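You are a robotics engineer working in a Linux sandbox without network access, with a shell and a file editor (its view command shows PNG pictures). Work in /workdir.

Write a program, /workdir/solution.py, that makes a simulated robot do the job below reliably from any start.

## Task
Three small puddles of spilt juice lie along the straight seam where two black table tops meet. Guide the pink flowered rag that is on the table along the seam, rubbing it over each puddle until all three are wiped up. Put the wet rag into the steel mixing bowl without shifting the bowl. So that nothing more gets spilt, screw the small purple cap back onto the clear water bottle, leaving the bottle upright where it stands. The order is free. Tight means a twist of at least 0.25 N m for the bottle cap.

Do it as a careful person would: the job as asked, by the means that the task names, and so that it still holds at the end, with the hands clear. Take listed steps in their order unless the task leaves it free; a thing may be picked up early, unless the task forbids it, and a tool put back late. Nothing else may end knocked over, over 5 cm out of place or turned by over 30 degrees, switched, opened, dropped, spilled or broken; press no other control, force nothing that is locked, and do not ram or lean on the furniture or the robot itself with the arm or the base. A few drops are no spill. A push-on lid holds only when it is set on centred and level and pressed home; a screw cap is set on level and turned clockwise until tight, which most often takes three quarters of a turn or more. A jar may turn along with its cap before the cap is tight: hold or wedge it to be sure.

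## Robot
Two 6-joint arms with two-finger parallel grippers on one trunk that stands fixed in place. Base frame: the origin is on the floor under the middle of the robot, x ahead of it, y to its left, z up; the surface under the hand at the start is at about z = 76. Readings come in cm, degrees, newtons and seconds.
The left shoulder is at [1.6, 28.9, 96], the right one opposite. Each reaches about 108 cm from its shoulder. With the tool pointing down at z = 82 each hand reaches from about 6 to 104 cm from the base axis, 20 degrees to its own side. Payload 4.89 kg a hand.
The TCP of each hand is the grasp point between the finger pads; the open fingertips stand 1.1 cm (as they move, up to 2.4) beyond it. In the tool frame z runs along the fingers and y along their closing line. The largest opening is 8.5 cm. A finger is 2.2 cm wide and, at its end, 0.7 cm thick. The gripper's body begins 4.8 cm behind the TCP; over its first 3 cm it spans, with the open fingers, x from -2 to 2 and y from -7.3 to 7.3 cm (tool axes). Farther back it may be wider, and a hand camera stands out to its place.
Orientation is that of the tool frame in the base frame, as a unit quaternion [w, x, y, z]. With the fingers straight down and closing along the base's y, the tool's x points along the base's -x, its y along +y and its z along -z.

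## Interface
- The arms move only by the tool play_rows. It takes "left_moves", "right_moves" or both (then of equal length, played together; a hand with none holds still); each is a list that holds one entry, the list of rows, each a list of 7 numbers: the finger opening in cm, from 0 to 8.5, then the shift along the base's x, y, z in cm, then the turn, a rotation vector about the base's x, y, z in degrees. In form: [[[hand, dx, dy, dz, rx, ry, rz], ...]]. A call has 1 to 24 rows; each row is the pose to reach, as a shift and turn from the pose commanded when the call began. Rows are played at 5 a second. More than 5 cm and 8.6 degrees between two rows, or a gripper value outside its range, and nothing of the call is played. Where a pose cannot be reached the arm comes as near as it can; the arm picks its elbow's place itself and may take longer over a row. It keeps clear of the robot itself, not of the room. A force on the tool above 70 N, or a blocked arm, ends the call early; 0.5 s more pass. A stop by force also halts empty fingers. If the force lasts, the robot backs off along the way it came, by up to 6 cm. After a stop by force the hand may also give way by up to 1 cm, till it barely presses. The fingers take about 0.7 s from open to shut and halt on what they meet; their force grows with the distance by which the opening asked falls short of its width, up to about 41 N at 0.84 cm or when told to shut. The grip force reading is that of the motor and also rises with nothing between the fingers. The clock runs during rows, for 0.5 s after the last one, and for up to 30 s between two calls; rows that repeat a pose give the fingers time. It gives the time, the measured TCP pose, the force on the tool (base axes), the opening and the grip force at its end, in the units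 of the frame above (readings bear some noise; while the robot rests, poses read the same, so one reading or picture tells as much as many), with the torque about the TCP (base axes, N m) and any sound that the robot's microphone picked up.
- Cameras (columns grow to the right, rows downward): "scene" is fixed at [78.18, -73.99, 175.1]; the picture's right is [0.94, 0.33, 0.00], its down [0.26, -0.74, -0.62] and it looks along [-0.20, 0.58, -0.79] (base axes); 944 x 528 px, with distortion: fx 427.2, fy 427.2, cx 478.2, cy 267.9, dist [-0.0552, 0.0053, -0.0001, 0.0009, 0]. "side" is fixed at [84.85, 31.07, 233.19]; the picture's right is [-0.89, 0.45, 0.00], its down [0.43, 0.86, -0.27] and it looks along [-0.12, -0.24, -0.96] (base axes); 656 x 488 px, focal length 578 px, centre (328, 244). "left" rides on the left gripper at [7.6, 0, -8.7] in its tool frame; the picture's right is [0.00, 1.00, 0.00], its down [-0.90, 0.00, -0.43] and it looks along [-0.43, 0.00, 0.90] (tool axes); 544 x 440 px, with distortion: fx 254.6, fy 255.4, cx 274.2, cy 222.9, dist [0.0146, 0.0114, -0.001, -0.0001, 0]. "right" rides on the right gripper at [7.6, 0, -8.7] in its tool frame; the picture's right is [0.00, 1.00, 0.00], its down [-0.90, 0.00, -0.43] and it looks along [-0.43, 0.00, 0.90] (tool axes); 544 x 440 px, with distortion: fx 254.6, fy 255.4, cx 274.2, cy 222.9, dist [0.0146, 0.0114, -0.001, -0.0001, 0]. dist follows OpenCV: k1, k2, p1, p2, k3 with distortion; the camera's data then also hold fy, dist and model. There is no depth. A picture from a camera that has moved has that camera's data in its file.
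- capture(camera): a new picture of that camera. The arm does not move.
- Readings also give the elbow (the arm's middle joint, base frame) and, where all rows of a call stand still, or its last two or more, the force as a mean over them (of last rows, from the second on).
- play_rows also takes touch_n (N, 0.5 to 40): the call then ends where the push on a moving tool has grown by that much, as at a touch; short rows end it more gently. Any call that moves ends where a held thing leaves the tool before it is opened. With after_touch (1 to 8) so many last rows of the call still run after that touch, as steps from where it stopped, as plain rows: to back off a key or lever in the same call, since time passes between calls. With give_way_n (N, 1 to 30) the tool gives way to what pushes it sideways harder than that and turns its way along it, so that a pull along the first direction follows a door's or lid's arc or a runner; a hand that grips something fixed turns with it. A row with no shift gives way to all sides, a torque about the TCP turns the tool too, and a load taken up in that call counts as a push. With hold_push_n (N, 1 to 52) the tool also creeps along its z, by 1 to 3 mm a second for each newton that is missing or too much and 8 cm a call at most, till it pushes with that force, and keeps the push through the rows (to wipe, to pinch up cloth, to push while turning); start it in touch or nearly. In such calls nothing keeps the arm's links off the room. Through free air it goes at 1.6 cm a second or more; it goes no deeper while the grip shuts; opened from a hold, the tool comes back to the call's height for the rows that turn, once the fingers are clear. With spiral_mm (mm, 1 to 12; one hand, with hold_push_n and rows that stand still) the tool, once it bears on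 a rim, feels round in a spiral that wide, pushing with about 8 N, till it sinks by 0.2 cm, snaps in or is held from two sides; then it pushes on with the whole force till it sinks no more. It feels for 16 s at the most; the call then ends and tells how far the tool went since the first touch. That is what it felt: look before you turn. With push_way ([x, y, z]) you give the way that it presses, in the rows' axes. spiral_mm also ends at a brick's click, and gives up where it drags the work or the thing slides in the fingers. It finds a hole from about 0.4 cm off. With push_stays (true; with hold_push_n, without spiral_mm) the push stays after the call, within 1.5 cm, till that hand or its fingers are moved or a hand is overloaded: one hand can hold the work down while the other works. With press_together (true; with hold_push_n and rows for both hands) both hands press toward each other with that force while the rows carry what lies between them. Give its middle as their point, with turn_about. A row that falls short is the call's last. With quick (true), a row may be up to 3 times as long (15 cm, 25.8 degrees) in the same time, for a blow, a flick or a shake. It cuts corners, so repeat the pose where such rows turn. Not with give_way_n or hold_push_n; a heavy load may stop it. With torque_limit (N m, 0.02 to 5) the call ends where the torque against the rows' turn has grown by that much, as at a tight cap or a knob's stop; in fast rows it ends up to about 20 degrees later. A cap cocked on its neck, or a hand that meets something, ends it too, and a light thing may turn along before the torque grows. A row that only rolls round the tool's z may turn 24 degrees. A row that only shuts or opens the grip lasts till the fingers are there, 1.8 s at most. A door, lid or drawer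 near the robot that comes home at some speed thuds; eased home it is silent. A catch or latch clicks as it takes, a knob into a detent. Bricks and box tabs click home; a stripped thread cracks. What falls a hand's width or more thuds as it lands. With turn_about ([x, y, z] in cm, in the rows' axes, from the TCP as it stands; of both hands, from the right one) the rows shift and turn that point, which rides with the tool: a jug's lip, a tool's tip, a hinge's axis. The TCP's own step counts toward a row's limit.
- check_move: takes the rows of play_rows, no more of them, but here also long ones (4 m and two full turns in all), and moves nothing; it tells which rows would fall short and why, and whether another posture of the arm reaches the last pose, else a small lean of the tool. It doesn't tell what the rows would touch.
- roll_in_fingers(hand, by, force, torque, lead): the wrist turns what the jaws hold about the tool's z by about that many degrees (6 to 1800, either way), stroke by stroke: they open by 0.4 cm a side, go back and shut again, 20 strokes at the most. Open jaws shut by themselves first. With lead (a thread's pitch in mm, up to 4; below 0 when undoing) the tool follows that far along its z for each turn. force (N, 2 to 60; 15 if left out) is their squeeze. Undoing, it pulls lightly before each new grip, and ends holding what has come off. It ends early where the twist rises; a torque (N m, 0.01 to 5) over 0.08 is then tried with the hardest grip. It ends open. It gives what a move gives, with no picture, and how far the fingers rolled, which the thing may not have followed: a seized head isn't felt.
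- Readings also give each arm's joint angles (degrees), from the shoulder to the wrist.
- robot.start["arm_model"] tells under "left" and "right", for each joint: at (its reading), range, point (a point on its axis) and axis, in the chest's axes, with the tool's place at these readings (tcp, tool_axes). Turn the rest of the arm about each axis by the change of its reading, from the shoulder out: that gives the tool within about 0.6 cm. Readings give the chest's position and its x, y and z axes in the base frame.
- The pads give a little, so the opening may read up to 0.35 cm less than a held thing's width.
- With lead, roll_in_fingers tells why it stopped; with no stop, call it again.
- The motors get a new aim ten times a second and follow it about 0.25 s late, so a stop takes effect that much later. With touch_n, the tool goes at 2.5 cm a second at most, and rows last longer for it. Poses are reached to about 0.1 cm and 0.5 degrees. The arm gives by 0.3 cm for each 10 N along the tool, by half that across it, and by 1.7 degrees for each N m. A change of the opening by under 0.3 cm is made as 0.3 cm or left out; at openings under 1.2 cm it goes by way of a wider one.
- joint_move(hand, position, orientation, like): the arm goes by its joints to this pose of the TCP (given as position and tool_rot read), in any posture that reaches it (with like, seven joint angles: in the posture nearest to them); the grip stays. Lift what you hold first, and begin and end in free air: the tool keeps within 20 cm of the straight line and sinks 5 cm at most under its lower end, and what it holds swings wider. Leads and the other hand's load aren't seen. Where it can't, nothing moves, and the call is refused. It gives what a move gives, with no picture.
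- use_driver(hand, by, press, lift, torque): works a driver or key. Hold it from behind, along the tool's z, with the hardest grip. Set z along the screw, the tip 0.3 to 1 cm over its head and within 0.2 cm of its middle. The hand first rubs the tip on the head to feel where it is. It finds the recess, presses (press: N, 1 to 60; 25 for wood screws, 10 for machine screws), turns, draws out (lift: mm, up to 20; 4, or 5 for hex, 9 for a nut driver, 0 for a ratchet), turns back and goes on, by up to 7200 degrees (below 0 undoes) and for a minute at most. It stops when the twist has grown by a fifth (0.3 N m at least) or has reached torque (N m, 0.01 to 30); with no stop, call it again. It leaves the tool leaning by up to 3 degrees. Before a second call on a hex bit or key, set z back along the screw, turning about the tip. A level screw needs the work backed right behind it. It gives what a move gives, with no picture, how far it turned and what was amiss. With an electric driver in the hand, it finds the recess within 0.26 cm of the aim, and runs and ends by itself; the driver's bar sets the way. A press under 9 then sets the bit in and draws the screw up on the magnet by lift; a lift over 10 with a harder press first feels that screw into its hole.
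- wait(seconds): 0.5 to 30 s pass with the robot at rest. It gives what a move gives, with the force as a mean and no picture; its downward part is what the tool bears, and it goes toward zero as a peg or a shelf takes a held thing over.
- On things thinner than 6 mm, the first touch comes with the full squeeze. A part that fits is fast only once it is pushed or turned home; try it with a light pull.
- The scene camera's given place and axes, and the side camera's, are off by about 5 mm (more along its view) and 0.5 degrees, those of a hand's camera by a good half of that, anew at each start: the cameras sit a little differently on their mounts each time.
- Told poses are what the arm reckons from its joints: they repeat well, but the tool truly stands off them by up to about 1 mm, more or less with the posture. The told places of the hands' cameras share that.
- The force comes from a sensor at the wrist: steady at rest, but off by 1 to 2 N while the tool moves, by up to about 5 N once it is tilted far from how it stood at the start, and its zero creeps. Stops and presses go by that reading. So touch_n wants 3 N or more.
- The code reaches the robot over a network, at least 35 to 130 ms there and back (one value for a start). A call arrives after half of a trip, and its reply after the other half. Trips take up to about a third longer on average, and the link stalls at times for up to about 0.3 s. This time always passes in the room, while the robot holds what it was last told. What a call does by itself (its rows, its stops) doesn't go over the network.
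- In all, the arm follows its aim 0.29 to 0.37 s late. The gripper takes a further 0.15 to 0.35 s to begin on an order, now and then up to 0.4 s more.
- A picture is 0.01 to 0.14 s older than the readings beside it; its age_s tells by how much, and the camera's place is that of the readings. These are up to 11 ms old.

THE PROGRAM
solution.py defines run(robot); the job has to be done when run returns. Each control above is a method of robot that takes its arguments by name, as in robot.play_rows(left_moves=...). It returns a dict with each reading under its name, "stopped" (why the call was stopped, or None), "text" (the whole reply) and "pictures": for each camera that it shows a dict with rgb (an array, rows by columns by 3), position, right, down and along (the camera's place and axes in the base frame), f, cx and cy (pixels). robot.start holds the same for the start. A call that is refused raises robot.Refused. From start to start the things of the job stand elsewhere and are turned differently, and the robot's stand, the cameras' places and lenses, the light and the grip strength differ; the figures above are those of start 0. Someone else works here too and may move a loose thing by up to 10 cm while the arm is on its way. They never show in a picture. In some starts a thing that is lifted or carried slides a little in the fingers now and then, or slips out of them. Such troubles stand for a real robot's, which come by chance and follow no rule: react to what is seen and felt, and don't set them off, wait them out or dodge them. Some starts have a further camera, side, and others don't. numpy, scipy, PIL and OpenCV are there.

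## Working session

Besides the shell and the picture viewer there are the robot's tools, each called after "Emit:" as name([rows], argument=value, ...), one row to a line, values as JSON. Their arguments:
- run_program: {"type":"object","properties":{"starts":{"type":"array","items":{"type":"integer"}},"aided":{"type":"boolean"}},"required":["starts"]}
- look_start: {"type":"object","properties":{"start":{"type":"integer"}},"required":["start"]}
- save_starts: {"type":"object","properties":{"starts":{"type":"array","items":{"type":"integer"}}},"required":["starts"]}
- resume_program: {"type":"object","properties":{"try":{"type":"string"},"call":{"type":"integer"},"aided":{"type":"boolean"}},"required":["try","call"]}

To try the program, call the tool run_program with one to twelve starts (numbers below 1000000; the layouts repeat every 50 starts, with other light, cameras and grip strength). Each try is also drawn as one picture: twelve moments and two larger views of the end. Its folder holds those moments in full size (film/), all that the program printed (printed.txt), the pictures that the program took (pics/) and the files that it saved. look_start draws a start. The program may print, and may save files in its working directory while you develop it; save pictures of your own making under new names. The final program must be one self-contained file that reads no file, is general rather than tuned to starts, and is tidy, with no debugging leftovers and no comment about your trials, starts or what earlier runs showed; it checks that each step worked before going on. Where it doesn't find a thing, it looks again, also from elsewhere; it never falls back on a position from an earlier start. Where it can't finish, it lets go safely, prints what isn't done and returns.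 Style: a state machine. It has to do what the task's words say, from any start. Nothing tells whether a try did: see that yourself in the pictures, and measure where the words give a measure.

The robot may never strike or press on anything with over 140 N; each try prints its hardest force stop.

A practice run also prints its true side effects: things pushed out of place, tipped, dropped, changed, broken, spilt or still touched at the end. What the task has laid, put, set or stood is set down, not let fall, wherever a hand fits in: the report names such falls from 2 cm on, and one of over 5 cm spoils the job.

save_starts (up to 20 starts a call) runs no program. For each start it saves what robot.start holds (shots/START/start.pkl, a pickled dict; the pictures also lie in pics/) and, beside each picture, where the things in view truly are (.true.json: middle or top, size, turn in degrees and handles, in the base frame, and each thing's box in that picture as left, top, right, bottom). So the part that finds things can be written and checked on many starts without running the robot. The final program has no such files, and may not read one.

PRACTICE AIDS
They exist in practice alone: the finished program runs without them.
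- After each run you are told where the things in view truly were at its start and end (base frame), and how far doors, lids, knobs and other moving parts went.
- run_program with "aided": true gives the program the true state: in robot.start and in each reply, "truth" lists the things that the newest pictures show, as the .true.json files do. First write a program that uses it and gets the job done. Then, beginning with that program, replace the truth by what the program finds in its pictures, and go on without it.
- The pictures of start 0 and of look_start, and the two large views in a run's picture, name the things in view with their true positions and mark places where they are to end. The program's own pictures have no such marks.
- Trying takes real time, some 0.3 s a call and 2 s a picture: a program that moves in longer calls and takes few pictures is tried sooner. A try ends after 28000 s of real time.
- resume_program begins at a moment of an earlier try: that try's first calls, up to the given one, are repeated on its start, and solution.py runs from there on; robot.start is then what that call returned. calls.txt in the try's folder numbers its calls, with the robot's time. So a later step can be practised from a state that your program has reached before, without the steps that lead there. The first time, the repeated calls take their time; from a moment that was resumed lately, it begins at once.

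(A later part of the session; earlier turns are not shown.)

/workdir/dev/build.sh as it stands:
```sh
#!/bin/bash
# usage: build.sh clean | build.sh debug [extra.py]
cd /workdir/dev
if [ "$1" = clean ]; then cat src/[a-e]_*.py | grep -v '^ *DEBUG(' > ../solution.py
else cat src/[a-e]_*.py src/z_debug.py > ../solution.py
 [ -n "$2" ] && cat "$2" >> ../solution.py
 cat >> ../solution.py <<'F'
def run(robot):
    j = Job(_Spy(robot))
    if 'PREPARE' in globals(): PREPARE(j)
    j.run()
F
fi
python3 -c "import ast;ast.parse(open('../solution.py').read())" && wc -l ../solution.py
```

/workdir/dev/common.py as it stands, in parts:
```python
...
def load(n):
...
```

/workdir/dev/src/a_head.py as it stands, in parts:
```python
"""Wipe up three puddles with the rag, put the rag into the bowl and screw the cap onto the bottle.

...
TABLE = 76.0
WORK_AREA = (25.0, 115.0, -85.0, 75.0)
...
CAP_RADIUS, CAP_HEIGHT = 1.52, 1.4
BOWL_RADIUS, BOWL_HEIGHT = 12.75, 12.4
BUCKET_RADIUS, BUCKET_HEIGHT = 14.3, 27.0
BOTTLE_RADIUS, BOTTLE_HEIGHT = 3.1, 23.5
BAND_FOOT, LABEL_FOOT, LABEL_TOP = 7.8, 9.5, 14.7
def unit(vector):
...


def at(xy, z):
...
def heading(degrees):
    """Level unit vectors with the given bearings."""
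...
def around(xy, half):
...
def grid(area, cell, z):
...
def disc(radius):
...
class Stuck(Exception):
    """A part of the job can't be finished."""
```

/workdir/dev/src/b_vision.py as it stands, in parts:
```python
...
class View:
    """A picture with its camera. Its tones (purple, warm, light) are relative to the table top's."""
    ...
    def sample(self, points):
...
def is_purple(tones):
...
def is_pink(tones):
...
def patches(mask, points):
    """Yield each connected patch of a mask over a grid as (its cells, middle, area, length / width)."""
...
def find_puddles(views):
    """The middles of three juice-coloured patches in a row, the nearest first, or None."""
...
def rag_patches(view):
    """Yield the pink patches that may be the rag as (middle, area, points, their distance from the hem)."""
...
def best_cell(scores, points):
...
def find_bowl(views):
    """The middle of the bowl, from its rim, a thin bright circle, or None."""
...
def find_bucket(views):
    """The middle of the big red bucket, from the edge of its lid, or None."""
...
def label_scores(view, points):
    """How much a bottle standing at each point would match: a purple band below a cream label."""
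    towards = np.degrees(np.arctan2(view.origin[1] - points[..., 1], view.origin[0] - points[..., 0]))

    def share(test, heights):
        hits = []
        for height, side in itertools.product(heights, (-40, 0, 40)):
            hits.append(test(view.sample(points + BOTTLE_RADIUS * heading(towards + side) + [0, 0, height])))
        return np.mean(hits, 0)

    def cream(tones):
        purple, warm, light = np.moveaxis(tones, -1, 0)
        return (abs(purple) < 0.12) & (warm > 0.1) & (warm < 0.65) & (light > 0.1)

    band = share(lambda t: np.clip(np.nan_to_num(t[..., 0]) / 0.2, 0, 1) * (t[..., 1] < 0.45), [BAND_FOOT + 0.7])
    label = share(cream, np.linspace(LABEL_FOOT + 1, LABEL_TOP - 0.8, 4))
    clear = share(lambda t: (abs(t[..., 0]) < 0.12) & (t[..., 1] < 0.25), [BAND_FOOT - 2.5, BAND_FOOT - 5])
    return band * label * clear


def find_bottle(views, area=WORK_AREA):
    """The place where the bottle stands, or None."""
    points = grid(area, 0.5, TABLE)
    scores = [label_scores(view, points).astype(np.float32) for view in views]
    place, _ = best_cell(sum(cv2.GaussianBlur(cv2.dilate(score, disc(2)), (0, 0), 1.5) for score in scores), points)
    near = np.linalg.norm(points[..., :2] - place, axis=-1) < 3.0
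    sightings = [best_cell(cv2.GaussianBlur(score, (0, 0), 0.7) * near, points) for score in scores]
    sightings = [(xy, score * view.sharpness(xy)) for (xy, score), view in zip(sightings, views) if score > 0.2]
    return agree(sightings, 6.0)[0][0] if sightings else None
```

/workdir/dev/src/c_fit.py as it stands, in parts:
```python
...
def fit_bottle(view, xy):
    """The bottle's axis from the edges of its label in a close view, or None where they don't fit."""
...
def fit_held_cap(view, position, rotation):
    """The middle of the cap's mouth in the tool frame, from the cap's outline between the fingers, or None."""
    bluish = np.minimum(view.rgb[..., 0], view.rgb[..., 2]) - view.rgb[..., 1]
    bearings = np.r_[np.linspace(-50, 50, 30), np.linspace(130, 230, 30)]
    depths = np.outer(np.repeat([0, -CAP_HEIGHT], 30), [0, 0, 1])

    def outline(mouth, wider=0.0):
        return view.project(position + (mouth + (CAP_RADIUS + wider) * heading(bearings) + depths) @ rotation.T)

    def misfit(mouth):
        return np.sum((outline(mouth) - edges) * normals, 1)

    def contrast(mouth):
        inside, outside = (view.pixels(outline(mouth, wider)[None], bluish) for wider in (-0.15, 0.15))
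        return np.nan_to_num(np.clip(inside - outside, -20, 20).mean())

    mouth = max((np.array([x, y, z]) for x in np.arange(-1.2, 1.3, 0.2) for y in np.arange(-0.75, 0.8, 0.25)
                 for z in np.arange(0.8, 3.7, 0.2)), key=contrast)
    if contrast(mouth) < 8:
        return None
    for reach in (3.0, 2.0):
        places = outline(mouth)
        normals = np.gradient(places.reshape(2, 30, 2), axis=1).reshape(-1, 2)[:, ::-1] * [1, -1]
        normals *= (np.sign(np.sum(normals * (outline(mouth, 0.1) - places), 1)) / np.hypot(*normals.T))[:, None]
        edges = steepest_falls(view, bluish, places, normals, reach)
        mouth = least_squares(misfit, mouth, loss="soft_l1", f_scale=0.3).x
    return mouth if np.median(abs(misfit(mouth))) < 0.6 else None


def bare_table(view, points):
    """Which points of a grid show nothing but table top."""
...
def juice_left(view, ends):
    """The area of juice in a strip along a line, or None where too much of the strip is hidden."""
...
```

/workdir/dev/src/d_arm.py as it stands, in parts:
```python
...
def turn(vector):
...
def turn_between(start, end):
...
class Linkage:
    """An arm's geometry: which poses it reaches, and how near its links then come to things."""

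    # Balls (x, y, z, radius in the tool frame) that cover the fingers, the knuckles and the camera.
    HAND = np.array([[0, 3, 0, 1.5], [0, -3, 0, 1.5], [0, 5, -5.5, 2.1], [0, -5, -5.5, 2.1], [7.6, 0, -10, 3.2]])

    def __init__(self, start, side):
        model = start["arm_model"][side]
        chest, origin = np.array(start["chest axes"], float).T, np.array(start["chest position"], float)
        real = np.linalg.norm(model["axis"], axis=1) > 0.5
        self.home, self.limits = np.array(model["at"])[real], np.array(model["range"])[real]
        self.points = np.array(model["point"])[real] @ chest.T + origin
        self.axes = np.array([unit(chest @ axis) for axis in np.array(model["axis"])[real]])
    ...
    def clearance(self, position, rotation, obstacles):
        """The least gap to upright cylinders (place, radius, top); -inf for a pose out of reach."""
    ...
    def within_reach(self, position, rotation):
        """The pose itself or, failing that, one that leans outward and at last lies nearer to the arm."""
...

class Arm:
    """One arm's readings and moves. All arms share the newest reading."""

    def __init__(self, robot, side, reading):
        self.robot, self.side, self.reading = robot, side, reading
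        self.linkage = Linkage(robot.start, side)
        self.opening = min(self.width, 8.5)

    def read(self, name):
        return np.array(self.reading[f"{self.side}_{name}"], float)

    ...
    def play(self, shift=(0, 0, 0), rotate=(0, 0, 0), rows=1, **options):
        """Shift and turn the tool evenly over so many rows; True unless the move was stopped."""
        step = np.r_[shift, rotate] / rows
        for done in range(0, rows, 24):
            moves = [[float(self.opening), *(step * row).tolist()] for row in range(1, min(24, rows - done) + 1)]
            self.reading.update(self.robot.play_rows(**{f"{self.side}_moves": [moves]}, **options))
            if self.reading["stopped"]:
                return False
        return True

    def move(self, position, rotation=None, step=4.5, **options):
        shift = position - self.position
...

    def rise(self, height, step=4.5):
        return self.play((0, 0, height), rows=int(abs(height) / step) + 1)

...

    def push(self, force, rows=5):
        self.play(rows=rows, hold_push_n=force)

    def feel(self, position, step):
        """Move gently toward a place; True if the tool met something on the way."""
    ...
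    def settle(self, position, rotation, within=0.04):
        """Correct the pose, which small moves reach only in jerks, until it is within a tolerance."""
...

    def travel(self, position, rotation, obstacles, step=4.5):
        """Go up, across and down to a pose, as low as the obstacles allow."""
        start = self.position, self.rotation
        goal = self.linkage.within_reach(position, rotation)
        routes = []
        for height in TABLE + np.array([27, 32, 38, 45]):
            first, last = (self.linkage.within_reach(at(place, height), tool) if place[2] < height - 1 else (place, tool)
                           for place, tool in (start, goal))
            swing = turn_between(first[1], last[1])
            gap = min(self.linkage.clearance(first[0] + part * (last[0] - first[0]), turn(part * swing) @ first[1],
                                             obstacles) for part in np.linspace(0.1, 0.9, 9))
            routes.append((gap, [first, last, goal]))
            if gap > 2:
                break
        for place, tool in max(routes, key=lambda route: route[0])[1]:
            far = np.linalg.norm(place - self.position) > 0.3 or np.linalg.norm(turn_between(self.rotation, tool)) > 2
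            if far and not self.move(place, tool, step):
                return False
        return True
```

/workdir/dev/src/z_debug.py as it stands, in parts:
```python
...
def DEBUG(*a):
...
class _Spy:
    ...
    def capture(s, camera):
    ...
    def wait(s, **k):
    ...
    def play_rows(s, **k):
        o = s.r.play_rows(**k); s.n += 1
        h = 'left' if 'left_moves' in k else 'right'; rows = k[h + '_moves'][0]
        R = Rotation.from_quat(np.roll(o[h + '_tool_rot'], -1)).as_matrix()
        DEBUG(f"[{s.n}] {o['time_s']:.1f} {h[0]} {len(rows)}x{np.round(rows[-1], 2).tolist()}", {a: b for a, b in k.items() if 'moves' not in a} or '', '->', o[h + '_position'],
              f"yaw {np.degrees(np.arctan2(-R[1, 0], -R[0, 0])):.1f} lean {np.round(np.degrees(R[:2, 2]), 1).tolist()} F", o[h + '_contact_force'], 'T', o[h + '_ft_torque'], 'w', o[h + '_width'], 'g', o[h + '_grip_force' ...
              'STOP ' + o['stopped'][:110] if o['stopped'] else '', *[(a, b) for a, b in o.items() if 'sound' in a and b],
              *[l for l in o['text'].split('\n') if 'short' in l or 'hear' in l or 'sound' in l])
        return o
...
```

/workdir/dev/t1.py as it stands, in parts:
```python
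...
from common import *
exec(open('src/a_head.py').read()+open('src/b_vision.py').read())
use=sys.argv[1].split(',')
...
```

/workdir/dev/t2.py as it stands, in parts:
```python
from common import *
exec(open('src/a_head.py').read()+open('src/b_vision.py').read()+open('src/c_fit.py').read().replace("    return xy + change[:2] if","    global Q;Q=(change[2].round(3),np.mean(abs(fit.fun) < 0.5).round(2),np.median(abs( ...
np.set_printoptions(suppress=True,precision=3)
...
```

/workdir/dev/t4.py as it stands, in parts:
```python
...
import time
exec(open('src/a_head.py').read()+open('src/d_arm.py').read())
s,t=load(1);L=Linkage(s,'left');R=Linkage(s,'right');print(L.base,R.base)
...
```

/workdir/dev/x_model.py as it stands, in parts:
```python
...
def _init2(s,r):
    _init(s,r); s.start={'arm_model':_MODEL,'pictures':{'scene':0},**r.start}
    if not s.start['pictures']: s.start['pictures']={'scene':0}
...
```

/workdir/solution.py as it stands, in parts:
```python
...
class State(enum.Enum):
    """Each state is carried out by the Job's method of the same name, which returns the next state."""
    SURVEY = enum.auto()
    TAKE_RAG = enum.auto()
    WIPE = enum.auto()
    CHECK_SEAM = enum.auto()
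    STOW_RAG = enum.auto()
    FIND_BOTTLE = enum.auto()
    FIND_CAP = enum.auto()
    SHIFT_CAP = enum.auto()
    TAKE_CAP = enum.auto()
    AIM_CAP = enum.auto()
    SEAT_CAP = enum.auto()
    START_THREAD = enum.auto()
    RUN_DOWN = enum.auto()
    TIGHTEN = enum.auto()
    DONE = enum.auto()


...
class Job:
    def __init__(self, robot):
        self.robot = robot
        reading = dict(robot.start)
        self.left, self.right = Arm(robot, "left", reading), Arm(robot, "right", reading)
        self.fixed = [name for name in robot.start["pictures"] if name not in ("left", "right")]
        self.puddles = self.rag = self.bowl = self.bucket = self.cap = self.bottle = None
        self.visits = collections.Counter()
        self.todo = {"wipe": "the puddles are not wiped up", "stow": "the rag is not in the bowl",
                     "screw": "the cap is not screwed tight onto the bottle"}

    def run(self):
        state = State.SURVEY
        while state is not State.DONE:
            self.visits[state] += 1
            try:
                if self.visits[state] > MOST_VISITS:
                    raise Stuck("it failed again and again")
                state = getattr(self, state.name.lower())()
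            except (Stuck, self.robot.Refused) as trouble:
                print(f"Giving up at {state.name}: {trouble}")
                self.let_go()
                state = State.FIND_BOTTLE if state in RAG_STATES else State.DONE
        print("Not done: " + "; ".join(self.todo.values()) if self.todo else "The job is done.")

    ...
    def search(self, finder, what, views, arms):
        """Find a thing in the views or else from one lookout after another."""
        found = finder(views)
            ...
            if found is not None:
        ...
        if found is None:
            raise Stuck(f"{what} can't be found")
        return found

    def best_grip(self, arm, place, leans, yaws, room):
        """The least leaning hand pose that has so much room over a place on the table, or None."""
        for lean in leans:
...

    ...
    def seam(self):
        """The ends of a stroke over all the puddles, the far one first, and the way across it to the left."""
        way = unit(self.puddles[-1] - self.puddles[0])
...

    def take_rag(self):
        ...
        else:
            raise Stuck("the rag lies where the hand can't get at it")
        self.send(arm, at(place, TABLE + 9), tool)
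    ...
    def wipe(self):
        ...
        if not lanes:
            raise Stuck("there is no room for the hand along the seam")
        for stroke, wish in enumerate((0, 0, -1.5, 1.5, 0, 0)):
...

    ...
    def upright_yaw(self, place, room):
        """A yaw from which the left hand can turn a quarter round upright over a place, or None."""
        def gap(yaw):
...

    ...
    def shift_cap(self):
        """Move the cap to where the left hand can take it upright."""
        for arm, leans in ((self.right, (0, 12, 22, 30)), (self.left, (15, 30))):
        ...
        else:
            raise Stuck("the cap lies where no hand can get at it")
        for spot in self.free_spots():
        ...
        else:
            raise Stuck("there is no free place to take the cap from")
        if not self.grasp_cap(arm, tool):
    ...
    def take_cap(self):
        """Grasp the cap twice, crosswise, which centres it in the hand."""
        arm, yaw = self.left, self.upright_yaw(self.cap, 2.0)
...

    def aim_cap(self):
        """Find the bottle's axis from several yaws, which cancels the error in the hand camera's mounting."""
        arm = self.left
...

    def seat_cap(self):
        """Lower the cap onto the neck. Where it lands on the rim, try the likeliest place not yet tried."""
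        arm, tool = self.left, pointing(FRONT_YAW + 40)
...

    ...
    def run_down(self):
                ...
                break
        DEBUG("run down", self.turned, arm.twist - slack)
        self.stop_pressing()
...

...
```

```bash
cd /workdir/dev; python3 - <<'E'
p='src/c_fit.py'; s=open(p).read()
s=s.replace("bluish = np.minimum(view.rgb[..., 0], view.rgb[..., 2]) - view.rgb[..., 1]","bluish = view.rgb[..., 2] - view.rgb[..., 1]")
s=s.rstrip('\n')+'''


def rag_in_bowl(view, bowl):
    """Whether a view from above shows pink cloth within the bowl's rim and hardly any of it beyond."""
    points = grid(around(bowl, BOWL_RADIUS + 12), 0.3, TABLE + BOWL_HEIGHT)
    radius = np.linalg.norm(points[..., :2] - bowl, axis=-1)
    cloth = cv2.morphologyEx(is_pink(view.sample(points)).astype(np.uint8), cv2.MORPH_CLOSE, disc(3))
    inside = beyond = 0.0
    for cells, _, area, _ in patches(cv2.morphologyEx(cloth, cv2.MORPH_OPEN, disc(2)), points):
        if radius[cells].min() < BOWL_RADIUS - 1:
            share = np.mean(radius[cells] > BOWL_RADIUS + 1)
            inside, beyond = inside + (1 - share) * area, beyond + share * area
    DEBUG("rag in bowl", inside, beyond)
    return inside > 30 and beyond < 10


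'''
open(p,'w').write(s)

p='src/a_head.py'; s=open(p).read()
s=s.replace('''    """A part of the job can't be finished."""
''','''    """A part of the job can't be finished."""


class Slipped(Exception):
    """The fingers have lost what they held."""
''')
open(p,'w').write(s)

p='src/b_vision.py'; s=open(p).read()
s=s.replace('''    def share(test, heights):
        hits = []
        for height, side in itertools.product(heights, (-40, 0, 40)):
            hits.append(test(view.sample(points + BOTTLE_RADIUS * heading(towards + side) + [0, 0, height])))
        return np.mean(hits, 0)
''','''    def share(test, heights, sides=(-40, 0, 40), radius=BOTTLE_RADIUS):
        return np.mean([test(view.sample(points + radius * heading(towards + side) + [0, 0, height]))
                        for height, side in itertools.product(heights, sides)], 0)
''')
s=s.replace('''    return band * label * clear
''','''    flowered = share(is_pink, [BAND_FOOT, LABEL_FOOT + 2, LABEL_TOP], (-90, 90), BOTTLE_RADIUS + 2)
    return band * label * clear * (flowered < 0.3)
''')
s=s.replace('''def find_bottle(views, area=WORK_AREA):
    """The place where the bottle stands, or None."""
    points = grid(area, 0.5, TABLE)''','''def find_bottle(views):
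    """The place where the bottle stands, or None."""
    points = grid(WORK_AREA, 0.5, TABLE)''')
open(p,'w').write(s)

p='src/d_arm.py'; s=open(p).read()
s=s.replace('''    HAND = np.array([[0, 3, 0, 1.5], [0, -3, 0, 1.5], [0, 5, -5.5, 2.1], [0, -5, -5.5, 2.1], [7.6, 0, -10, 3.2]])''',
'''    HAND = np.array([[0, 2.5, 0.8, 1.6], [0, -2.5, 0.8, 1.6], [0, 5, -5.5, 2.1], [0, -5, -5.5, 2.1],
                     [7.6, 0, -10, 3.2]])''')
s=s.replace('''class Arm:
    """One arm's readings and moves. All arms share the newest reading."""
''','''Load = collections.namedtuple("Load", "least_width position rotation")


class Arm:
    """One arm's readings and moves. Both arms share the newest reading."""
''')
s=s.replace('''        self.opening = min(self.width, 8.5)
''','''        self.opening = min(self.width, 8.5)
        self.load = None
''')
s=s.replace('''            if self.reading["stopped"]:
                return False
        return True

    def move(''','''            if self.load and self.width < self.load.least_width:
                self.load = None
                raise Slipped
            if self.reading["stopped"]:
                return False
        return True

    def move(''')
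a=s.index('    def rise('); b=s.index('    def push(')
s=s[:a]+'''    def fly(self, position, rotation, step=4.5):
        """Move through free air to a pose, or to the nearest one within reach, and make sure of arriving."""
        position, rotation = self.linkage.within_reach(position, rotation)
        for _ in range(3):
            if self.move(position, rotation, step) or "held thing" not in self.reading["stopped"]:
                break
            self.play(rows=3)
        if np.linalg.norm(position - self.position) > 3:
            raise Stuck(f"the {self.side} arm is held up")

    def rise(self, height, step=4.5):
        self.fly(self.position + [0, 0, height], self.rotation, step)

    def grip(self, opening):
        self.opening, self.load = opening, None
        self.play(rows=4)

    def hold(self, least_width, most_width):
        """True if the shut fingers hold something of such a width; from then on a slip is noticed."""
        if least_width < self.width < most_width:
            self.load = Load(least_width, self.position, self.rotation)
        return self.load is not None

'''+s[b:]
a=s.index('    def travel(')
s=s[:a]+'''    def travel(self, position, rotation, obstacles, step, lowest):
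        """Go up, across and down to a pose, as low as the obstacles allow."""
        start, goal = (self.position, self.rotation), self.linkage.within_reach(position, rotation)
        routes = []
        for height in [TABLE + height for height in (6, 11, 18, 27, 32, 38, 45) if height >= lowest]:
            first, last = (self.linkage.within_reach(at(place, height), tool) if place[2] < height - 1
                           else (place, tool) for place, tool in (start, goal))
            swing = turn_between(first[1], last[1])
            gap = min(self.linkage.clearance(first[0] + part * (last[0] - first[0]), turn(part * swing) @ first[1],
                                             obstacles) for part in np.linspace(0.06, 0.94, 12))
            routes.append((gap, [first, last, goal]))
            if gap > 2.5:
                break
        DEBUG("routes", [round(route[0], 1) for route in routes])
        for place, tool in max(routes, key=lambda route: route[0])[1]:
            if np.linalg.norm(place - self.position) > 0.3 or np.linalg.norm(turn_between(self.rotation, tool)) > 2:
                self.fly(place, tool, step)


'''
open(p,'w').write(s)
E
cat > src/e_job.py <<'E'
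# ---------------------------------------------------------------- the job

class State(enum.Enum):
    """Each state is carried out by the Job's method of the same name, which returns the next state."""
    SURVEY = enum.auto()
    FIND_BOTTLE = enum.auto()
    FIND_CAP = enum.auto()
    SHIFT_CAP = enum.auto()
    TAKE_CAP = enum.auto()
    AIM_CAP = enum.auto()
    RETURN_CAP = enum.auto()
    SEAT_CAP = enum.auto()
    START_THREAD = enum.auto()
    RUN_DOWN = enum.auto()
    TIGHTEN = enum.auto()
    CHECK_CAP = enum.auto()
    FIND_RAG = enum.auto()
    TAKE_RAG = enum.auto()
    WIPE = enum.auto()
    CHECK_SEAM = enum.auto()
    STOW_RAG = enum.auto()
    CHECK_BOWL = enum.auto()
    DONE = enum.auto()


RAG_STATES = (State.FIND_RAG, State.TAKE_RAG, State.WIPE, State.CHECK_SEAM, State.STOW_RAG, State.CHECK_BOWL)
MOST_VISITS = 10
FINGERTIPS = 2.3     # how far the nearly shut fingers reach beyond the TCP
SEAT_DEPTH = 0.8     # how far the cap sinks over the neck before it rests on the thread
FRONT_YAW = 90.0     # the hand camera is then on the bottle's free side, toward the middle of the table
TIGHT = 0.25


class Job:
    def __init__(self, robot):
        self.robot = robot
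        reading = dict(robot.start)
        self.left, self.right = Arm(robot, "left", reading), Arm(robot, "right", reading)
        self.fixed = [name for name in robot.start["pictures"] if name not in ("left", "right")]
        self.visits = collections.Counter()
        self.todo = {"screw": "the cap is not screwed tight onto the bottle", "wipe": "the puddles are not wiped up",
                     "stow": "the rag is not in the bowl"}
        self.views = []
        self.puddles = self.rag = self.bowl = self.bucket = self.cap = self.bottle = None
        self.table = TABLE                      # the table's height as the left hand feels it
        self.mouth = self.mouth_seen = None     # the held cap's mouth in the tool frame, and as its camera sees it
        self.turned = 0.0                       # how far the cap has been screwed on

    def run(self):
        state = State.SURVEY
        while state is not State.DONE:
            self.visits[state] += 1
            try:
                if self.visits[state] > MOST_VISITS:
                    raise Stuck("it failed again and again")
                state = getattr(self, state.name.lower())()
            except Slipped:
                print(f"Something slipped out of the fingers at {state.name}; looking for it.")
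                self.robot.wait(seconds=2)
                state = State.FIND_RAG if state in RAG_STATES else State.FIND_CAP
            except (Stuck, self.robot.Refused) as trouble:
                print(f"Giving up at {state.name}: {trouble}.")
                self.let_go()
                state = State.DONE if state in RAG_STATES else State.FIND_RAG
        print("Not done: " + "; ".join(self.todo.values()) + "." if self.todo else "The job is done.")

    # ------------------------------------------------------------ shared steps

    def look(self, *cameras):
        return [View(self.robot.capture(camera=name)["pictures"][name]) for name in cameras]

    def look_ahead(self, arm):
        """The views from a hand and of the whole scene, which also tell whether the bowl has been moved."""
        views = self.look(arm.side, "scene")
        bowl = find_bowl(views)
        self.bowl = self.bowl if bowl is None else bowl
        return views

    @property
    def obstacles(self):
        shapes = ((self.bucket, BUCKET_RADIUS + 1, BUCKET_HEIGHT + 0.5), (self.bucket, 9.0, BUCKET_HEIGHT + 3),
                  (self.bowl, BOWL_RADIUS + 0.3, BOWL_HEIGHT), (self.bottle, BOTTLE_RADIUS, BOTTLE_HEIGHT))
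        return [(place, radius, TABLE + height) for place, radius, height in shapes if place is not None]

    def room(self, arm, place, tool):
        """The arm's least gap to the tall things when its fingertips are on the table at a place."""
        return arm.linkage.clearance(at(place, TABLE + 0.7) - 1.6 * tool[:, 2], tool, self.obstacles)

    def send(self, arm, position, rotation, step=4.5, lowest=27):
        arm.travel(position, rotation, self.obstacles, step, lowest)

    def park(self, arm):
        self.send(arm, at(arm.linkage.base + [32, 0], TABLE + 48), pointing(0))

    def other(self, arm):
        return self.right if arm is self.left else self.left

    def search(self, finder, what, views, arms):
        """Find a thing in the views or else from one lookout after another."""
        found = finder(views)
        for arm, (ahead, inward), yaw in itertools.product(arms, ((45, 25), (68, 25), (68, 0), (45, 0)), (0, 90)):
            if found is not None:
                break
            self.park(self.other(arm))
            base = arm.linkage.base
            self.send(arm, at(base + [ahead, -inward * np.sign(base[1])], TABLE + 40), pointing(yaw))
            found = finder(self.look(arm.side, *self.fixed))
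        if found is None:
            raise Stuck(f"{what} can't be found")
        return found

    def best_grip(self, arm, place, leans, yaws, room):
        """The least leaning hand pose that has so much room over a place on the table, or None."""
        if self.bowl is not None and np.linalg.norm(place - self.bowl) < 3.5:
            return min(map(pointing, yaws), key=lambda tool: tool[:2, 0] @ (place - self.bowl))
        for lean in leans:
            options = [(self.room(arm, place, tool), tool)
                       for tool in (pointing(yaw, side) for yaw in yaws for side in {lean, -lean})]
            gap, tool = max(options, key=lambda option: min(option[0], room + 3))
            if gap > room:
                return tool
        return None

    def put_down(self, arm, position, rotation, lowest=27):
        """Carry the load to a pose, lower it until it or the fingers touch, and leave it there."""
        self.send(arm, position + [0, 0, 2.0], rotation, step=3.0, lowest=lowest)
        if not arm.feel(position - [0, 0, 1.5], step=0.25):
            raise Stuck("there is nothing to put the load down on")
        arm.grip(5.2)
        arm.rise(6)

    def let_go(self):
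        """Put whatever the hands hold back where it was taken, and clear them."""
        for arm in (self.left, self.right):
            try:
                if arm.load:
                    self.put_down(arm, arm.load.position, arm.load.rotation)
                elif arm.width > arm.opening + 0.5:
                    arm.grip(min(arm.width + 1.0, 8.5))
                self.park(arm)
            except (Slipped, Stuck, self.robot.Refused) as trouble:
                print(f"The {arm.side} hand can't be cleared: {trouble!r}")

    # ------------------------------------------------------------ states: looking round

    def survey(self):
        views = [View(picture) for picture in self.robot.start["pictures"].values()]
        self.bucket = find_bucket(views)
        self.park(self.left)
        self.park(self.right)
        self.views = views + self.look("left", "right", "scene")
        self.bucket = find_bucket(self.views)
        self.puddles = find_puddles(self.views)
        self.bowl = self.search(find_bowl, "the bowl", self.views, [self.right, self.left])
        DEBUG("survey", self.bucket, self.bowl, self.puddles)
        return State.FIND_BOTTLE

    def find_bottle(self):
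        arm = self.left
        views = self.views if self.visits[State.FIND_BOTTLE] == 1 else self.look("left", *self.fixed)
        guess = self.search(find_bottle, "the bottle", views, [arm])
        self.send(arm, at(guess - 14 * heading(FRONT_YAW)[:2], TABLE + 36), pointing(FRONT_YAW))
        self.bottle = find_bottle(self.look("left"))
        DEBUG("bottle", guess, self.bottle)
        return State.FIND_BOTTLE if self.bottle is None else State.FIND_CAP

    def find_cap(self):
        for arm in (self.left, self.right):
            if arm.position[2] < TABLE + 25:
                arm.fly(at(arm.position, TABLE + 27), arm.rotation)
            if arm.opening < 5.2:
                arm.grip(5.2)
        self.views = self.look("left", "right", *self.fixed)
        self.cap = self.search(find_cap, "the cap", self.views, [self.left, self.right])
        return State.SHIFT_CAP if self.upright_yaw(self.cap, 2.5) is None else State.TAKE_CAP

    # ------------------------------------------------------------ states: fetching the cap

    def upright_yaw(self, place, room):
        """A yaw from which the left hand can turn a quarter round upright over a place, or None."""
        return next((yaw for yaw in (0, -45, 45, 80, -90)
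                     if all(self.room(self.left, place, pointing(yaw + more)) > room for more in (0, 45, 90))), None)

    def free_spots(self):
        """Bare places on the table, among the things known to be on it, the nearest to the cap first."""
        points = grid(WORK_AREA, 0.5, TABLE)
        known = [place for place in (self.bowl, self.bucket, self.bottle, self.cap) if place is not None]
        known += [] if self.puddles is None else list(self.puddles)
        corners = cv2.convexHull(np.round((np.array(known) - points[0, 0, :2]) / 0.5).astype(np.int32))
        among = cv2.dilate(cv2.fillConvexPoly(np.zeros(points.shape[:2], np.uint8), corners, 1), disc(14))
        bare = np.any([bare_table(view, points) for view in self.views], 0)
        spots = points[::4, ::4][(cv2.erode(bare.astype(np.uint8), disc(11)) & among)[::4, ::4] > 0, :2]
        return spots[np.argsort(np.linalg.norm(spots - self.cap, axis=1))]

    def grasp_cap(self, arm, tool):
        """Close in on the cap, feel for the table beside it and shut the fingers; False if it isn't held."""
        self.park(self.other(arm))
        arm.opening = 5.2
        self.send(arm, at(self.cap, TABLE + 27), tool)
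        bowl = self.bowl
        self.look_ahead(arm)
        if bowl is not None and np.linalg.norm(self.bowl - bowl) > 2:
            return False
        self.send(arm, at(self.cap, TABLE + 1) - 7 * tool[:, 2], tool)
        seen = find_cap(self.look(arm.side))
        if seen is None or np.linalg.norm(seen - self.cap) > 2:
            return False
        self.cap = seen
        aim = at(seen, TABLE + 0.5) - 1.6 * tool[:, 2]
        arm.move(aim + [0, 0, 2.3], tool)
        arm.move(aim + [0, 0, 0.7], step=0.5, touch_n=3)
        if not arm.feel(aim - [0, 0, 1.2], step=0.2) or arm.position[2] > aim[2] + 0.9:
            return False
        self.table = arm.position[2] - 2.0
        arm.play((0, 0, 0.42))
        return self.pinch_cap(arm)

    @staticmethod
    def pinch_cap(arm):
        arm.grip(0)
        if not arm.hold(2 * CAP_RADIUS - 0.35, 2 * CAP_RADIUS + 0.35):
            arm.grip(5.2)
        return arm.load is not None

    def shift_cap(self):
        """Move the cap to where the left hand can take it upright."""
        yaws = sorted(range(-90, 166, 15), key=abs)
        for arm, leans in ((self.right, (0, 10, 20, 30)), (self.left, (15, 30))):
            tool = self.best_grip(arm, self.cap, leans, yaws, 2.5)
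            if tool is not None:
                break
        else:
            raise Stuck("the cap lies where no hand can get at it")
        yaw = np.degrees(np.arctan2(-tool[1, 0], -tool[0, 0]))
        turns = [turn([0, 0, other - yaw]) @ tool for other in sorted(yaws[::2], key=lambda other: abs(other - yaw))]
        for spot in self.free_spots():
            if self.upright_yaw(spot, 3.5) is not None:
                end = next((end for end in turns if self.room(arm, spot, end) > 3.5), None)
                if end is not None:
                    break
        else:
            raise Stuck("there is no free place to take the cap from")
        DEBUG("shift", arm.side, self.cap, yaw, spot)
        if not self.grasp_cap(arm, tool):
            return State.FIND_CAP
        self.put_down(arm, at(spot - 1.6 * end[:2, 2], arm.position[2]), end, lowest=6)
        self.cap = spot
        return State.TAKE_CAP

    def take_cap(self):
        """Grasp the cap twice, crosswise, which centres it in the hand."""
        arm, yaw = self.left, self.upright_yaw(self.cap, 2.0)
        if yaw is None or not self.grasp_cap(arm, pointing(yaw)):
            return State.FIND_CAP
        middle = arm.position + 1.7 * arm.rotation[:, 2]
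        place = at(middle, arm.position[2])
        arm.grip(4.2)
        arm.move(place, pointing(yaw + 90))
        arm.settle(place, pointing(yaw + 90), within=0.08)
        if not self.pinch_cap(arm):
            return State.FIND_CAP
        self.mouth = np.array([(middle - arm.position) @ arm.rotation[:, 0], 0, arm.position[2] - self.table])
        self.mouth_seen = fit_held_cap(*self.look("left"), arm.position, arm.rotation)
        if self.mouth_seen is None:
            return State.RETURN_CAP
        arm.rise(4, step=2.0)
        return State.AIM_CAP

    def return_cap(self):
        """Put the cap down again, to take it anew."""
        self.put_down(self.left, self.left.load.position, self.left.load.rotation)
        return State.FIND_CAP

    # ------------------------------------------------------------ states: screwing the cap on

    def follow_cap(self, view):
        """Take note of any slide of the cap in the fingers; False if it no longer sits well enough."""
        arm = self.left
        seen = fit_held_cap(view, arm.position, arm.rotation)
        DEBUG("held", seen, self.mouth_seen, self.mouth)
        if seen is None:
            return False
        slide = (seen - self.mouth_seen) * [1, 0, 1]
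        sight = unit(seen - (view.origin - arm.position) @ arm.rotation)
        if np.linalg.norm(slide) > 0.28 or np.linalg.norm(np.cross(slide, sight)) > 0.06:
            self.mouth, self.mouth_seen = self.mouth + slide, seen
        return abs(self.mouth[0]) < 0.5 and 1.1 < self.mouth[2] < 2.85

    def aim_cap(self):
        """Find the bottle's axis from several yaws, which cancels the error in the hand camera's mounting."""
        arm = self.left
        height = self.table + BOTTLE_HEIGHT + max(self.mouth[2], 2.4) + 1.0
        self.send(arm, at(self.bottle - 4 * heading(FRONT_YAW)[:2], height), pointing(FRONT_YAW), step=3.5)
        view, = self.look("left")
        if not self.follow_cap(view):
            return State.RETURN_CAP
        guess = fit_bottle(view, self.bottle)
        if guess is None:
            self.bottle = self.search(find_bottle, "the bottle", [view] + self.look(*self.fixed), [arm])
            return State.AIM_CAP
        self.bottle = guess
        equations, places = [], []
        for yaw in FRONT_YAW + np.array([-70, -25, 25, 70]):
            arm.fly(at(guess, height), pointing(yaw))
            view, = self.look("left")
            if not self.follow_cap(view):
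                return State.RETURN_CAP
            place = fit_bottle(view, guess)
            DEBUG("fit", yaw, place)
            if place is not None:
                equations.append(np.c_[np.eye(2), pointing(yaw)[:2, :2]])
                places.append(place)
        if len(places) < 3:
            return State.AIM_CAP
        equations, places = np.vstack(equations), np.concatenate(places)
        solution = np.linalg.lstsq(equations, places, rcond=None)[0]
        DEBUG("axis", solution, equations @ solution - places, self.mouth, self.table)
        if abs(equations @ solution - places).max() > 0.2:
            return State.AIM_CAP
        self.bottle = solution[:2]
        return State.SEAT_CAP

    def seat_cap(self):
        """Lower the cap onto the neck. Where it lands on the rim, try the likeliest place not yet tried."""
        arm, tool = self.left, pointing(FRONT_YAW + 40)
        rim = self.table + BOTTLE_HEIGHT
        places = grid(around(self.bottle, 0.45), 0.01, rim)[..., :2]
        belief = np.exp(-np.linalg.norm(places - self.bottle, axis=-1) / 0.07)
        for _ in range(20):
            target, _ = best_cell(cv2.filter2D(belief, -1, disc(5).astype(float)), places)
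            over = at(target, rim + 0.4) - tool @ self.mouth
            arm.move(over, tool)
            arm.settle(over, tool)
            touched = arm.feel(arm.position - [0, 0, 1.8], step=0.1)
            sits_well = self.follow_cap(*self.look("left"))
            mouth = arm.position + arm.rotation @ self.mouth
            DEBUG("peck", target - self.bottle, mouth - at(self.bottle, rim), touched)
            if touched and sits_well and abs(rim - SEAT_DEPTH - mouth[2]) < 0.3:
                self.bottle = mouth[:2]
                return State.START_THREAD
            arm.rise(max(rim - mouth[2], 0) + 0.4, step=0.5)
            if not sits_well:
                return State.RETURN_CAP
            if not touched:
                break
            belief *= 1 - 0.9 * np.exp(-(np.linalg.norm(places - mouth[:2], axis=-1) / 0.06) ** 4)
        return State.AIM_CAP

    def over_cap(self, yaw, gap):
        """The pose that has the fingertips a little above the cap on the bottle."""
        top = self.table + BOTTLE_HEIGHT - SEAT_DEPTH + CAP_HEIGHT
        return self.left.linkage.within_reach(at(self.bottle, top + FINGERTIPS + gap), pointing(yaw))

    def start_thread(self):
        arm = self.left
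        force = float(np.clip(0.4 * arm.read("grip_force"), 6, 12))
        arm.load = None
        arm.push(force, rows=8)
        before = arm.yaw
        arm.play(rotate=(0, 0, -80), rows=16, hold_push_n=force, torque_limit=0.15,
                 turn_about=(arm.rotation @ self.mouth).tolist())
        self.turned = before - arm.yaw
        arm.push(1.5, rows=6)
        arm.grip(3.8)
        arm.fly(*self.over_cap(arm.yaw, 0.45))
        return State.RUN_DOWN

    def touch_cap(self, yaw, opening):
        """Set the fingertips on the cap's top; False if that is not at the height of a cap on its thread."""
        arm, over = self.left, self.over_cap(yaw, 0.4)
        if arm.opening != opening:
            arm.grip(opening)
        if arm.width > opening + 0.7:
            raise Stuck("the cap sits too high on the neck")
        arm.move(*over)
        arm.settle(*over, within=0.06)
        touched = arm.feel(arm.position - [0, 0, 1.2], step=0.15)
        DEBUG("top", arm.position[2] - over[0][2] + 0.4)
        return touched and arm.position[2] > over[0][2] - 0.85

    def press(self, force):
        """Press on the cap, so that the table holds the bottle. Returns the lean taken out of the bent arm."""
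        arm = self.left
        arm.push(force, rows=8)
        lean = np.degrees(np.cross(arm.rotation[:, 2], [0, 0, -1]))
        shift = at(self.bottle - (arm.position + FINGERTIPS * arm.rotation[:, 2])[:2], 0)
        arm.play(shift, lean, rows=3, hold_push_n=force, turn_about=[0, 0, -FINGERTIPS])
        return lean

    def stop_pressing(self, lean):
        arm = self.left
        arm.play(rotate=-lean, rows=6, hold_push_n=3, turn_about=[0, 0, -FINGERTIPS])
        clear = self.over_cap(arm.yaw, 0.45)
        for _ in range(4):
            if arm.position[2] < clear[0][2] - 0.2:
                arm.move(*clear, step=0.3)

    def run_down(self):
        arm = self.left
        if not self.touch_cap(FRONT_YAW + 70, 1.5):
            return State.FIND_CAP
        slack, before, snug = arm.twist, arm.yaw, False
        lean = self.press(20)
        while not snug and before - arm.yaw < 125:
            snug = not arm.play(rotate=(0, 0, -35), rows=7, hold_push_n=20, torque_limit=0.1) or arm.twist - slack > 0.1
        self.turned += before - arm.yaw
        DEBUG("run down", self.turned, arm.twist - slack)
        self.stop_pressing(lean)
        return State.TIGHTEN if snug else State.RUN_DOWN

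    def tighten(self):
        arm = self.left
        opening, forces = (0, (20, 36, 50)) if self.visits[State.TIGHTEN] % 2 else (1.5, (20, 41))
        if not self.touch_cap(FRONT_YAW + 30, opening):
            return State.FIND_CAP
        slack = arm.twist
        lean = sum(self.press(force) for force in forces)
        twists = []
        while len(twists) < 7 and max(twists, default=0) < TIGHT + 0.06:
            arm.play(rotate=(0, 0, -5), rows=3, hold_push_n=forces[-1])
            twists.append(arm.twist - slack)
        DEBUG("twists", np.round(twists, 3))
        self.stop_pressing(lean)
        return State.TIGHTEN if max(twists) < TIGHT + 0.03 else State.CHECK_CAP

    def check_cap(self):
        arm = self.left
        arm.fly(arm.position - 3 * heading(FRONT_YAW) + [0, 0, 0.3], pointing(FRONT_YAW))
        arm.grip(5.2)
        view, = self.look("left")
        place = fit_bottle(view, self.bottle)
        top = view.sample(grid(around(self.bottle, 0.8), 0.1, self.table + BOTTLE_HEIGHT + 0.5))
        DEBUG("check cap", place, is_purple(top).mean())
        if place is None or is_purple(top).mean() < 0.5:
            raise Stuck("the bottle doesn't stand there with its cap on")
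        del self.todo["screw"]
        arm.fly(arm.position - 8 * heading(FRONT_YAW), arm.rotation)
        return State.FIND_RAG

    # ------------------------------------------------------------ states: the rag

    def find_rag(self):
        arm = self.right
        self.park(self.left)
        if arm.position[2] < TABLE + 25:
            arm.fly(at(arm.position, TABLE + 30), arm.rotation)
        arm.grip(6.0)
        views = self.look("right", *self.fixed)
        if self.puddles is None:
            self.puddles = self.search(find_puddles, "the puddles", views, [arm])
        self.rag = self.search(find_rag, "the rag", views, [arm, self.left])
        return State.TAKE_RAG

    def take_rag(self):
        """Pinch the rag up near its middle."""
        arm = self.right
        self.park(self.left)
        self.send(arm, at(self.rag - [4, 0], TABLE + 26), pointing(0))
        seen = list(rag_patches(self.look_ahead(arm)[0]))
        if not seen:
            return State.FIND_RAG
        middle, _, points, inset = max(seen, key=lambda patch: patch[1])
        inner = points[inset >= min(3.0, inset.max()), :2]
        for place in inner[np.argsort(np.linalg.norm(inner - middle, axis=1))][::25]:
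            tool = self.best_grip(arm, place, (0, 10, 20), (0, 45, 90, 135, -45, -90), 2.0)
            if tool is not None:
                break
        else:
            raise Stuck("the rag lies where the hand can't get at it")
        self.send(arm, at(place, TABLE + 9), tool)
        if is_pink(self.look("right")[0].sample(grid(around(place, 3), 0.3, TABLE + 1.5))).mean() < 0.5:
            return State.FIND_RAG
        arm.move(at(place, TABLE + 6), tool)
        arm.move(at(place, TABLE), step=1.0, touch_n=4)
        arm.push(6, rows=4)
        arm.opening = 0
        arm.push(6, rows=8)
        if not arm.hold(0.12, 2.5):
            arm.grip(6.0)
            return State.FIND_RAG
        arm.fly(at(place, TABLE + 27), tool, step=3.0)
        return State.WIPE if "wipe" in self.todo and self.visits[State.CHECK_SEAM] < 3 else State.STOW_RAG

    def seam(self):
        """The ends of a stroke over all the puddles, the far one first, and the way across it to the left."""
        way = unit(self.puddles[-1] - self.puddles[0])
        return np.array([self.puddles[-1] + 7 * way, self.puddles[0] - 6 * way]), np.array([-way[1], way[0]])

    def wipe(self):
        arm, tool = self.right, pointing(90)
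        ends, across = self.seam()
        self.send(arm, at(ends[0], TABLE + 27), tool)
        self.look_ahead(arm)
        gaps = {lane: min(self.room(arm, place + lane * across, tool) for place in np.linspace(*ends, 8))
                for lane in np.arange(-3, 1.6, 0.5)}
        lanes = [lane for lane, gap in gaps.items() if gap > (4.5 if lane > 0 else 1.5)]
        DEBUG("lanes", gaps)
        if not lanes:
            raise Stuck("there is no room for the hand along the seam")
        for stroke, wish in enumerate((0, 0, -1.5, 1.5, 0, 0)):
            lane = min(lanes, key=lambda free: abs(free - wish))
            start, end = (ends[::-1] if stroke % 2 else ends) + lane * across
            if stroke == 0:
                arm.fly(at(start, TABLE + 5.5), tool, step=3.5)
                arm.move(at(start, TABLE), step=1.0, touch_n=4)
            for place in (start, end):
                if np.linalg.norm(place - arm.position[:2]) > 0.7:
                    arm.move(at(place, arm.position[2]), step=1.5, hold_push_n=8)
        arm.fly(at(arm.position, TABLE + 27), tool, step=3.5)
        return State.CHECK_SEAM

    def check_seam(self):
        ends, across = self.seam()
        for aside in (14, 17, 20):
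            self.send(self.right, at(ends.mean(0) + aside * across, TABLE + 20 + aside), pointing(90))
            left = juice_left(*self.look("right"), ends)
            if left is not None:
                break
        DEBUG("juice left", left)
        if left is not None and left < 0.5:
            del self.todo["wipe"]
        return State.WIPE if "wipe" in self.todo and self.visits[State.CHECK_SEAM] < 3 else State.STOW_RAG

    def stow_rag(self):
        arm, tool = self.right, pointing(90)
        for height in (33, 26):
            self.send(arm, at(self.bowl, TABLE + height), tool, step=3.5)
            bowl = self.search(find_bowl, "the bowl", self.look("right", "scene"), [arm])
            moved, self.bowl = np.linalg.norm(bowl - self.bowl), bowl
            if moved > 1.5:
                return State.STOW_RAG
        arm.move(at(self.bowl, TABLE + 7), tool, step=2.0, touch_n=4)
        arm.grip(5.0)
        arm.fly(at(self.bowl, TABLE + 20), tool, step=3.0)
        return State.CHECK_BOWL

    def check_bowl(self):
        arm = self.right
        arm.opening = 8.5
        self.send(arm, at(self.bowl + 8 * heading(90)[:2], TABLE + 36), pointing(90))
        if not rag_in_bowl(self.look_ahead(arm)[0], self.bowl):
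            return State.FIND_RAG
        del self.todo["stow"]
        return State.DONE


def run(robot):
    Job(robot).run()
E
cat > x_caponly.py <<'E'
Job.find_rag = lambda self: State.DONE
E
./build.sh debug x_caponly.py; python3 t1.py scene,left,right | awk '{print $1, $(NF-2), $(NF-1)}' | tr '\n' ';'
```

```text
1189 ../solution.py
0 bot 2.4;1 bot 0.8;2 bot 2.1;3 bot 0.2;4 bot 1.2;5 bot 1.3;6 bot 1.1;7 bot 1.6;8 bot 1.1;9 bot 1.8;10 bot 1.3;11 bot 1.6;12 bot 0.3;13 bot 1.4;14 bot 0.5;15 bot 0.2;16 bot 1.4;17 bot 2.1;18 bot 1.2;19 bot 0.9;20 bot 0.9;21 bot 1.3;22 bot 1.2;23 bot 0.9;24 bot 2.2;25 bot 0.4;26 bot --;27 bot 0.9;28 bot 1.6;29 bot 1.2;30 bot 1.3;31 bot --;32 bot 0.9;33 bot 2.5;34 bot 0.5;35 bot 0.8;36 bot 2.9;37 bot 2.8;38 bot 4.3;39 bot 2.4;40 bot 0.6;41 bot 0.8;42 bot 0.5;43 bot 1.0;44 bot 0.9;45 bot 1.9;46 bot 1.2;47 bot 1.8;48 bot 0.8;49 bot --;
```

```bash
cd /workdir/dev; sed -i 's/self.send(arm, at(arm.linkage.base + \[32, 0\], TABLE + 48), pointing(0))/self.send(arm, at(arm.linkage.base + [32, 0], TABLE + 48), pointing(0), lowest=32)/' src/e_job.py; ./build.sh debug x_caponly.py
```

```text
1189 ../solution.py
```

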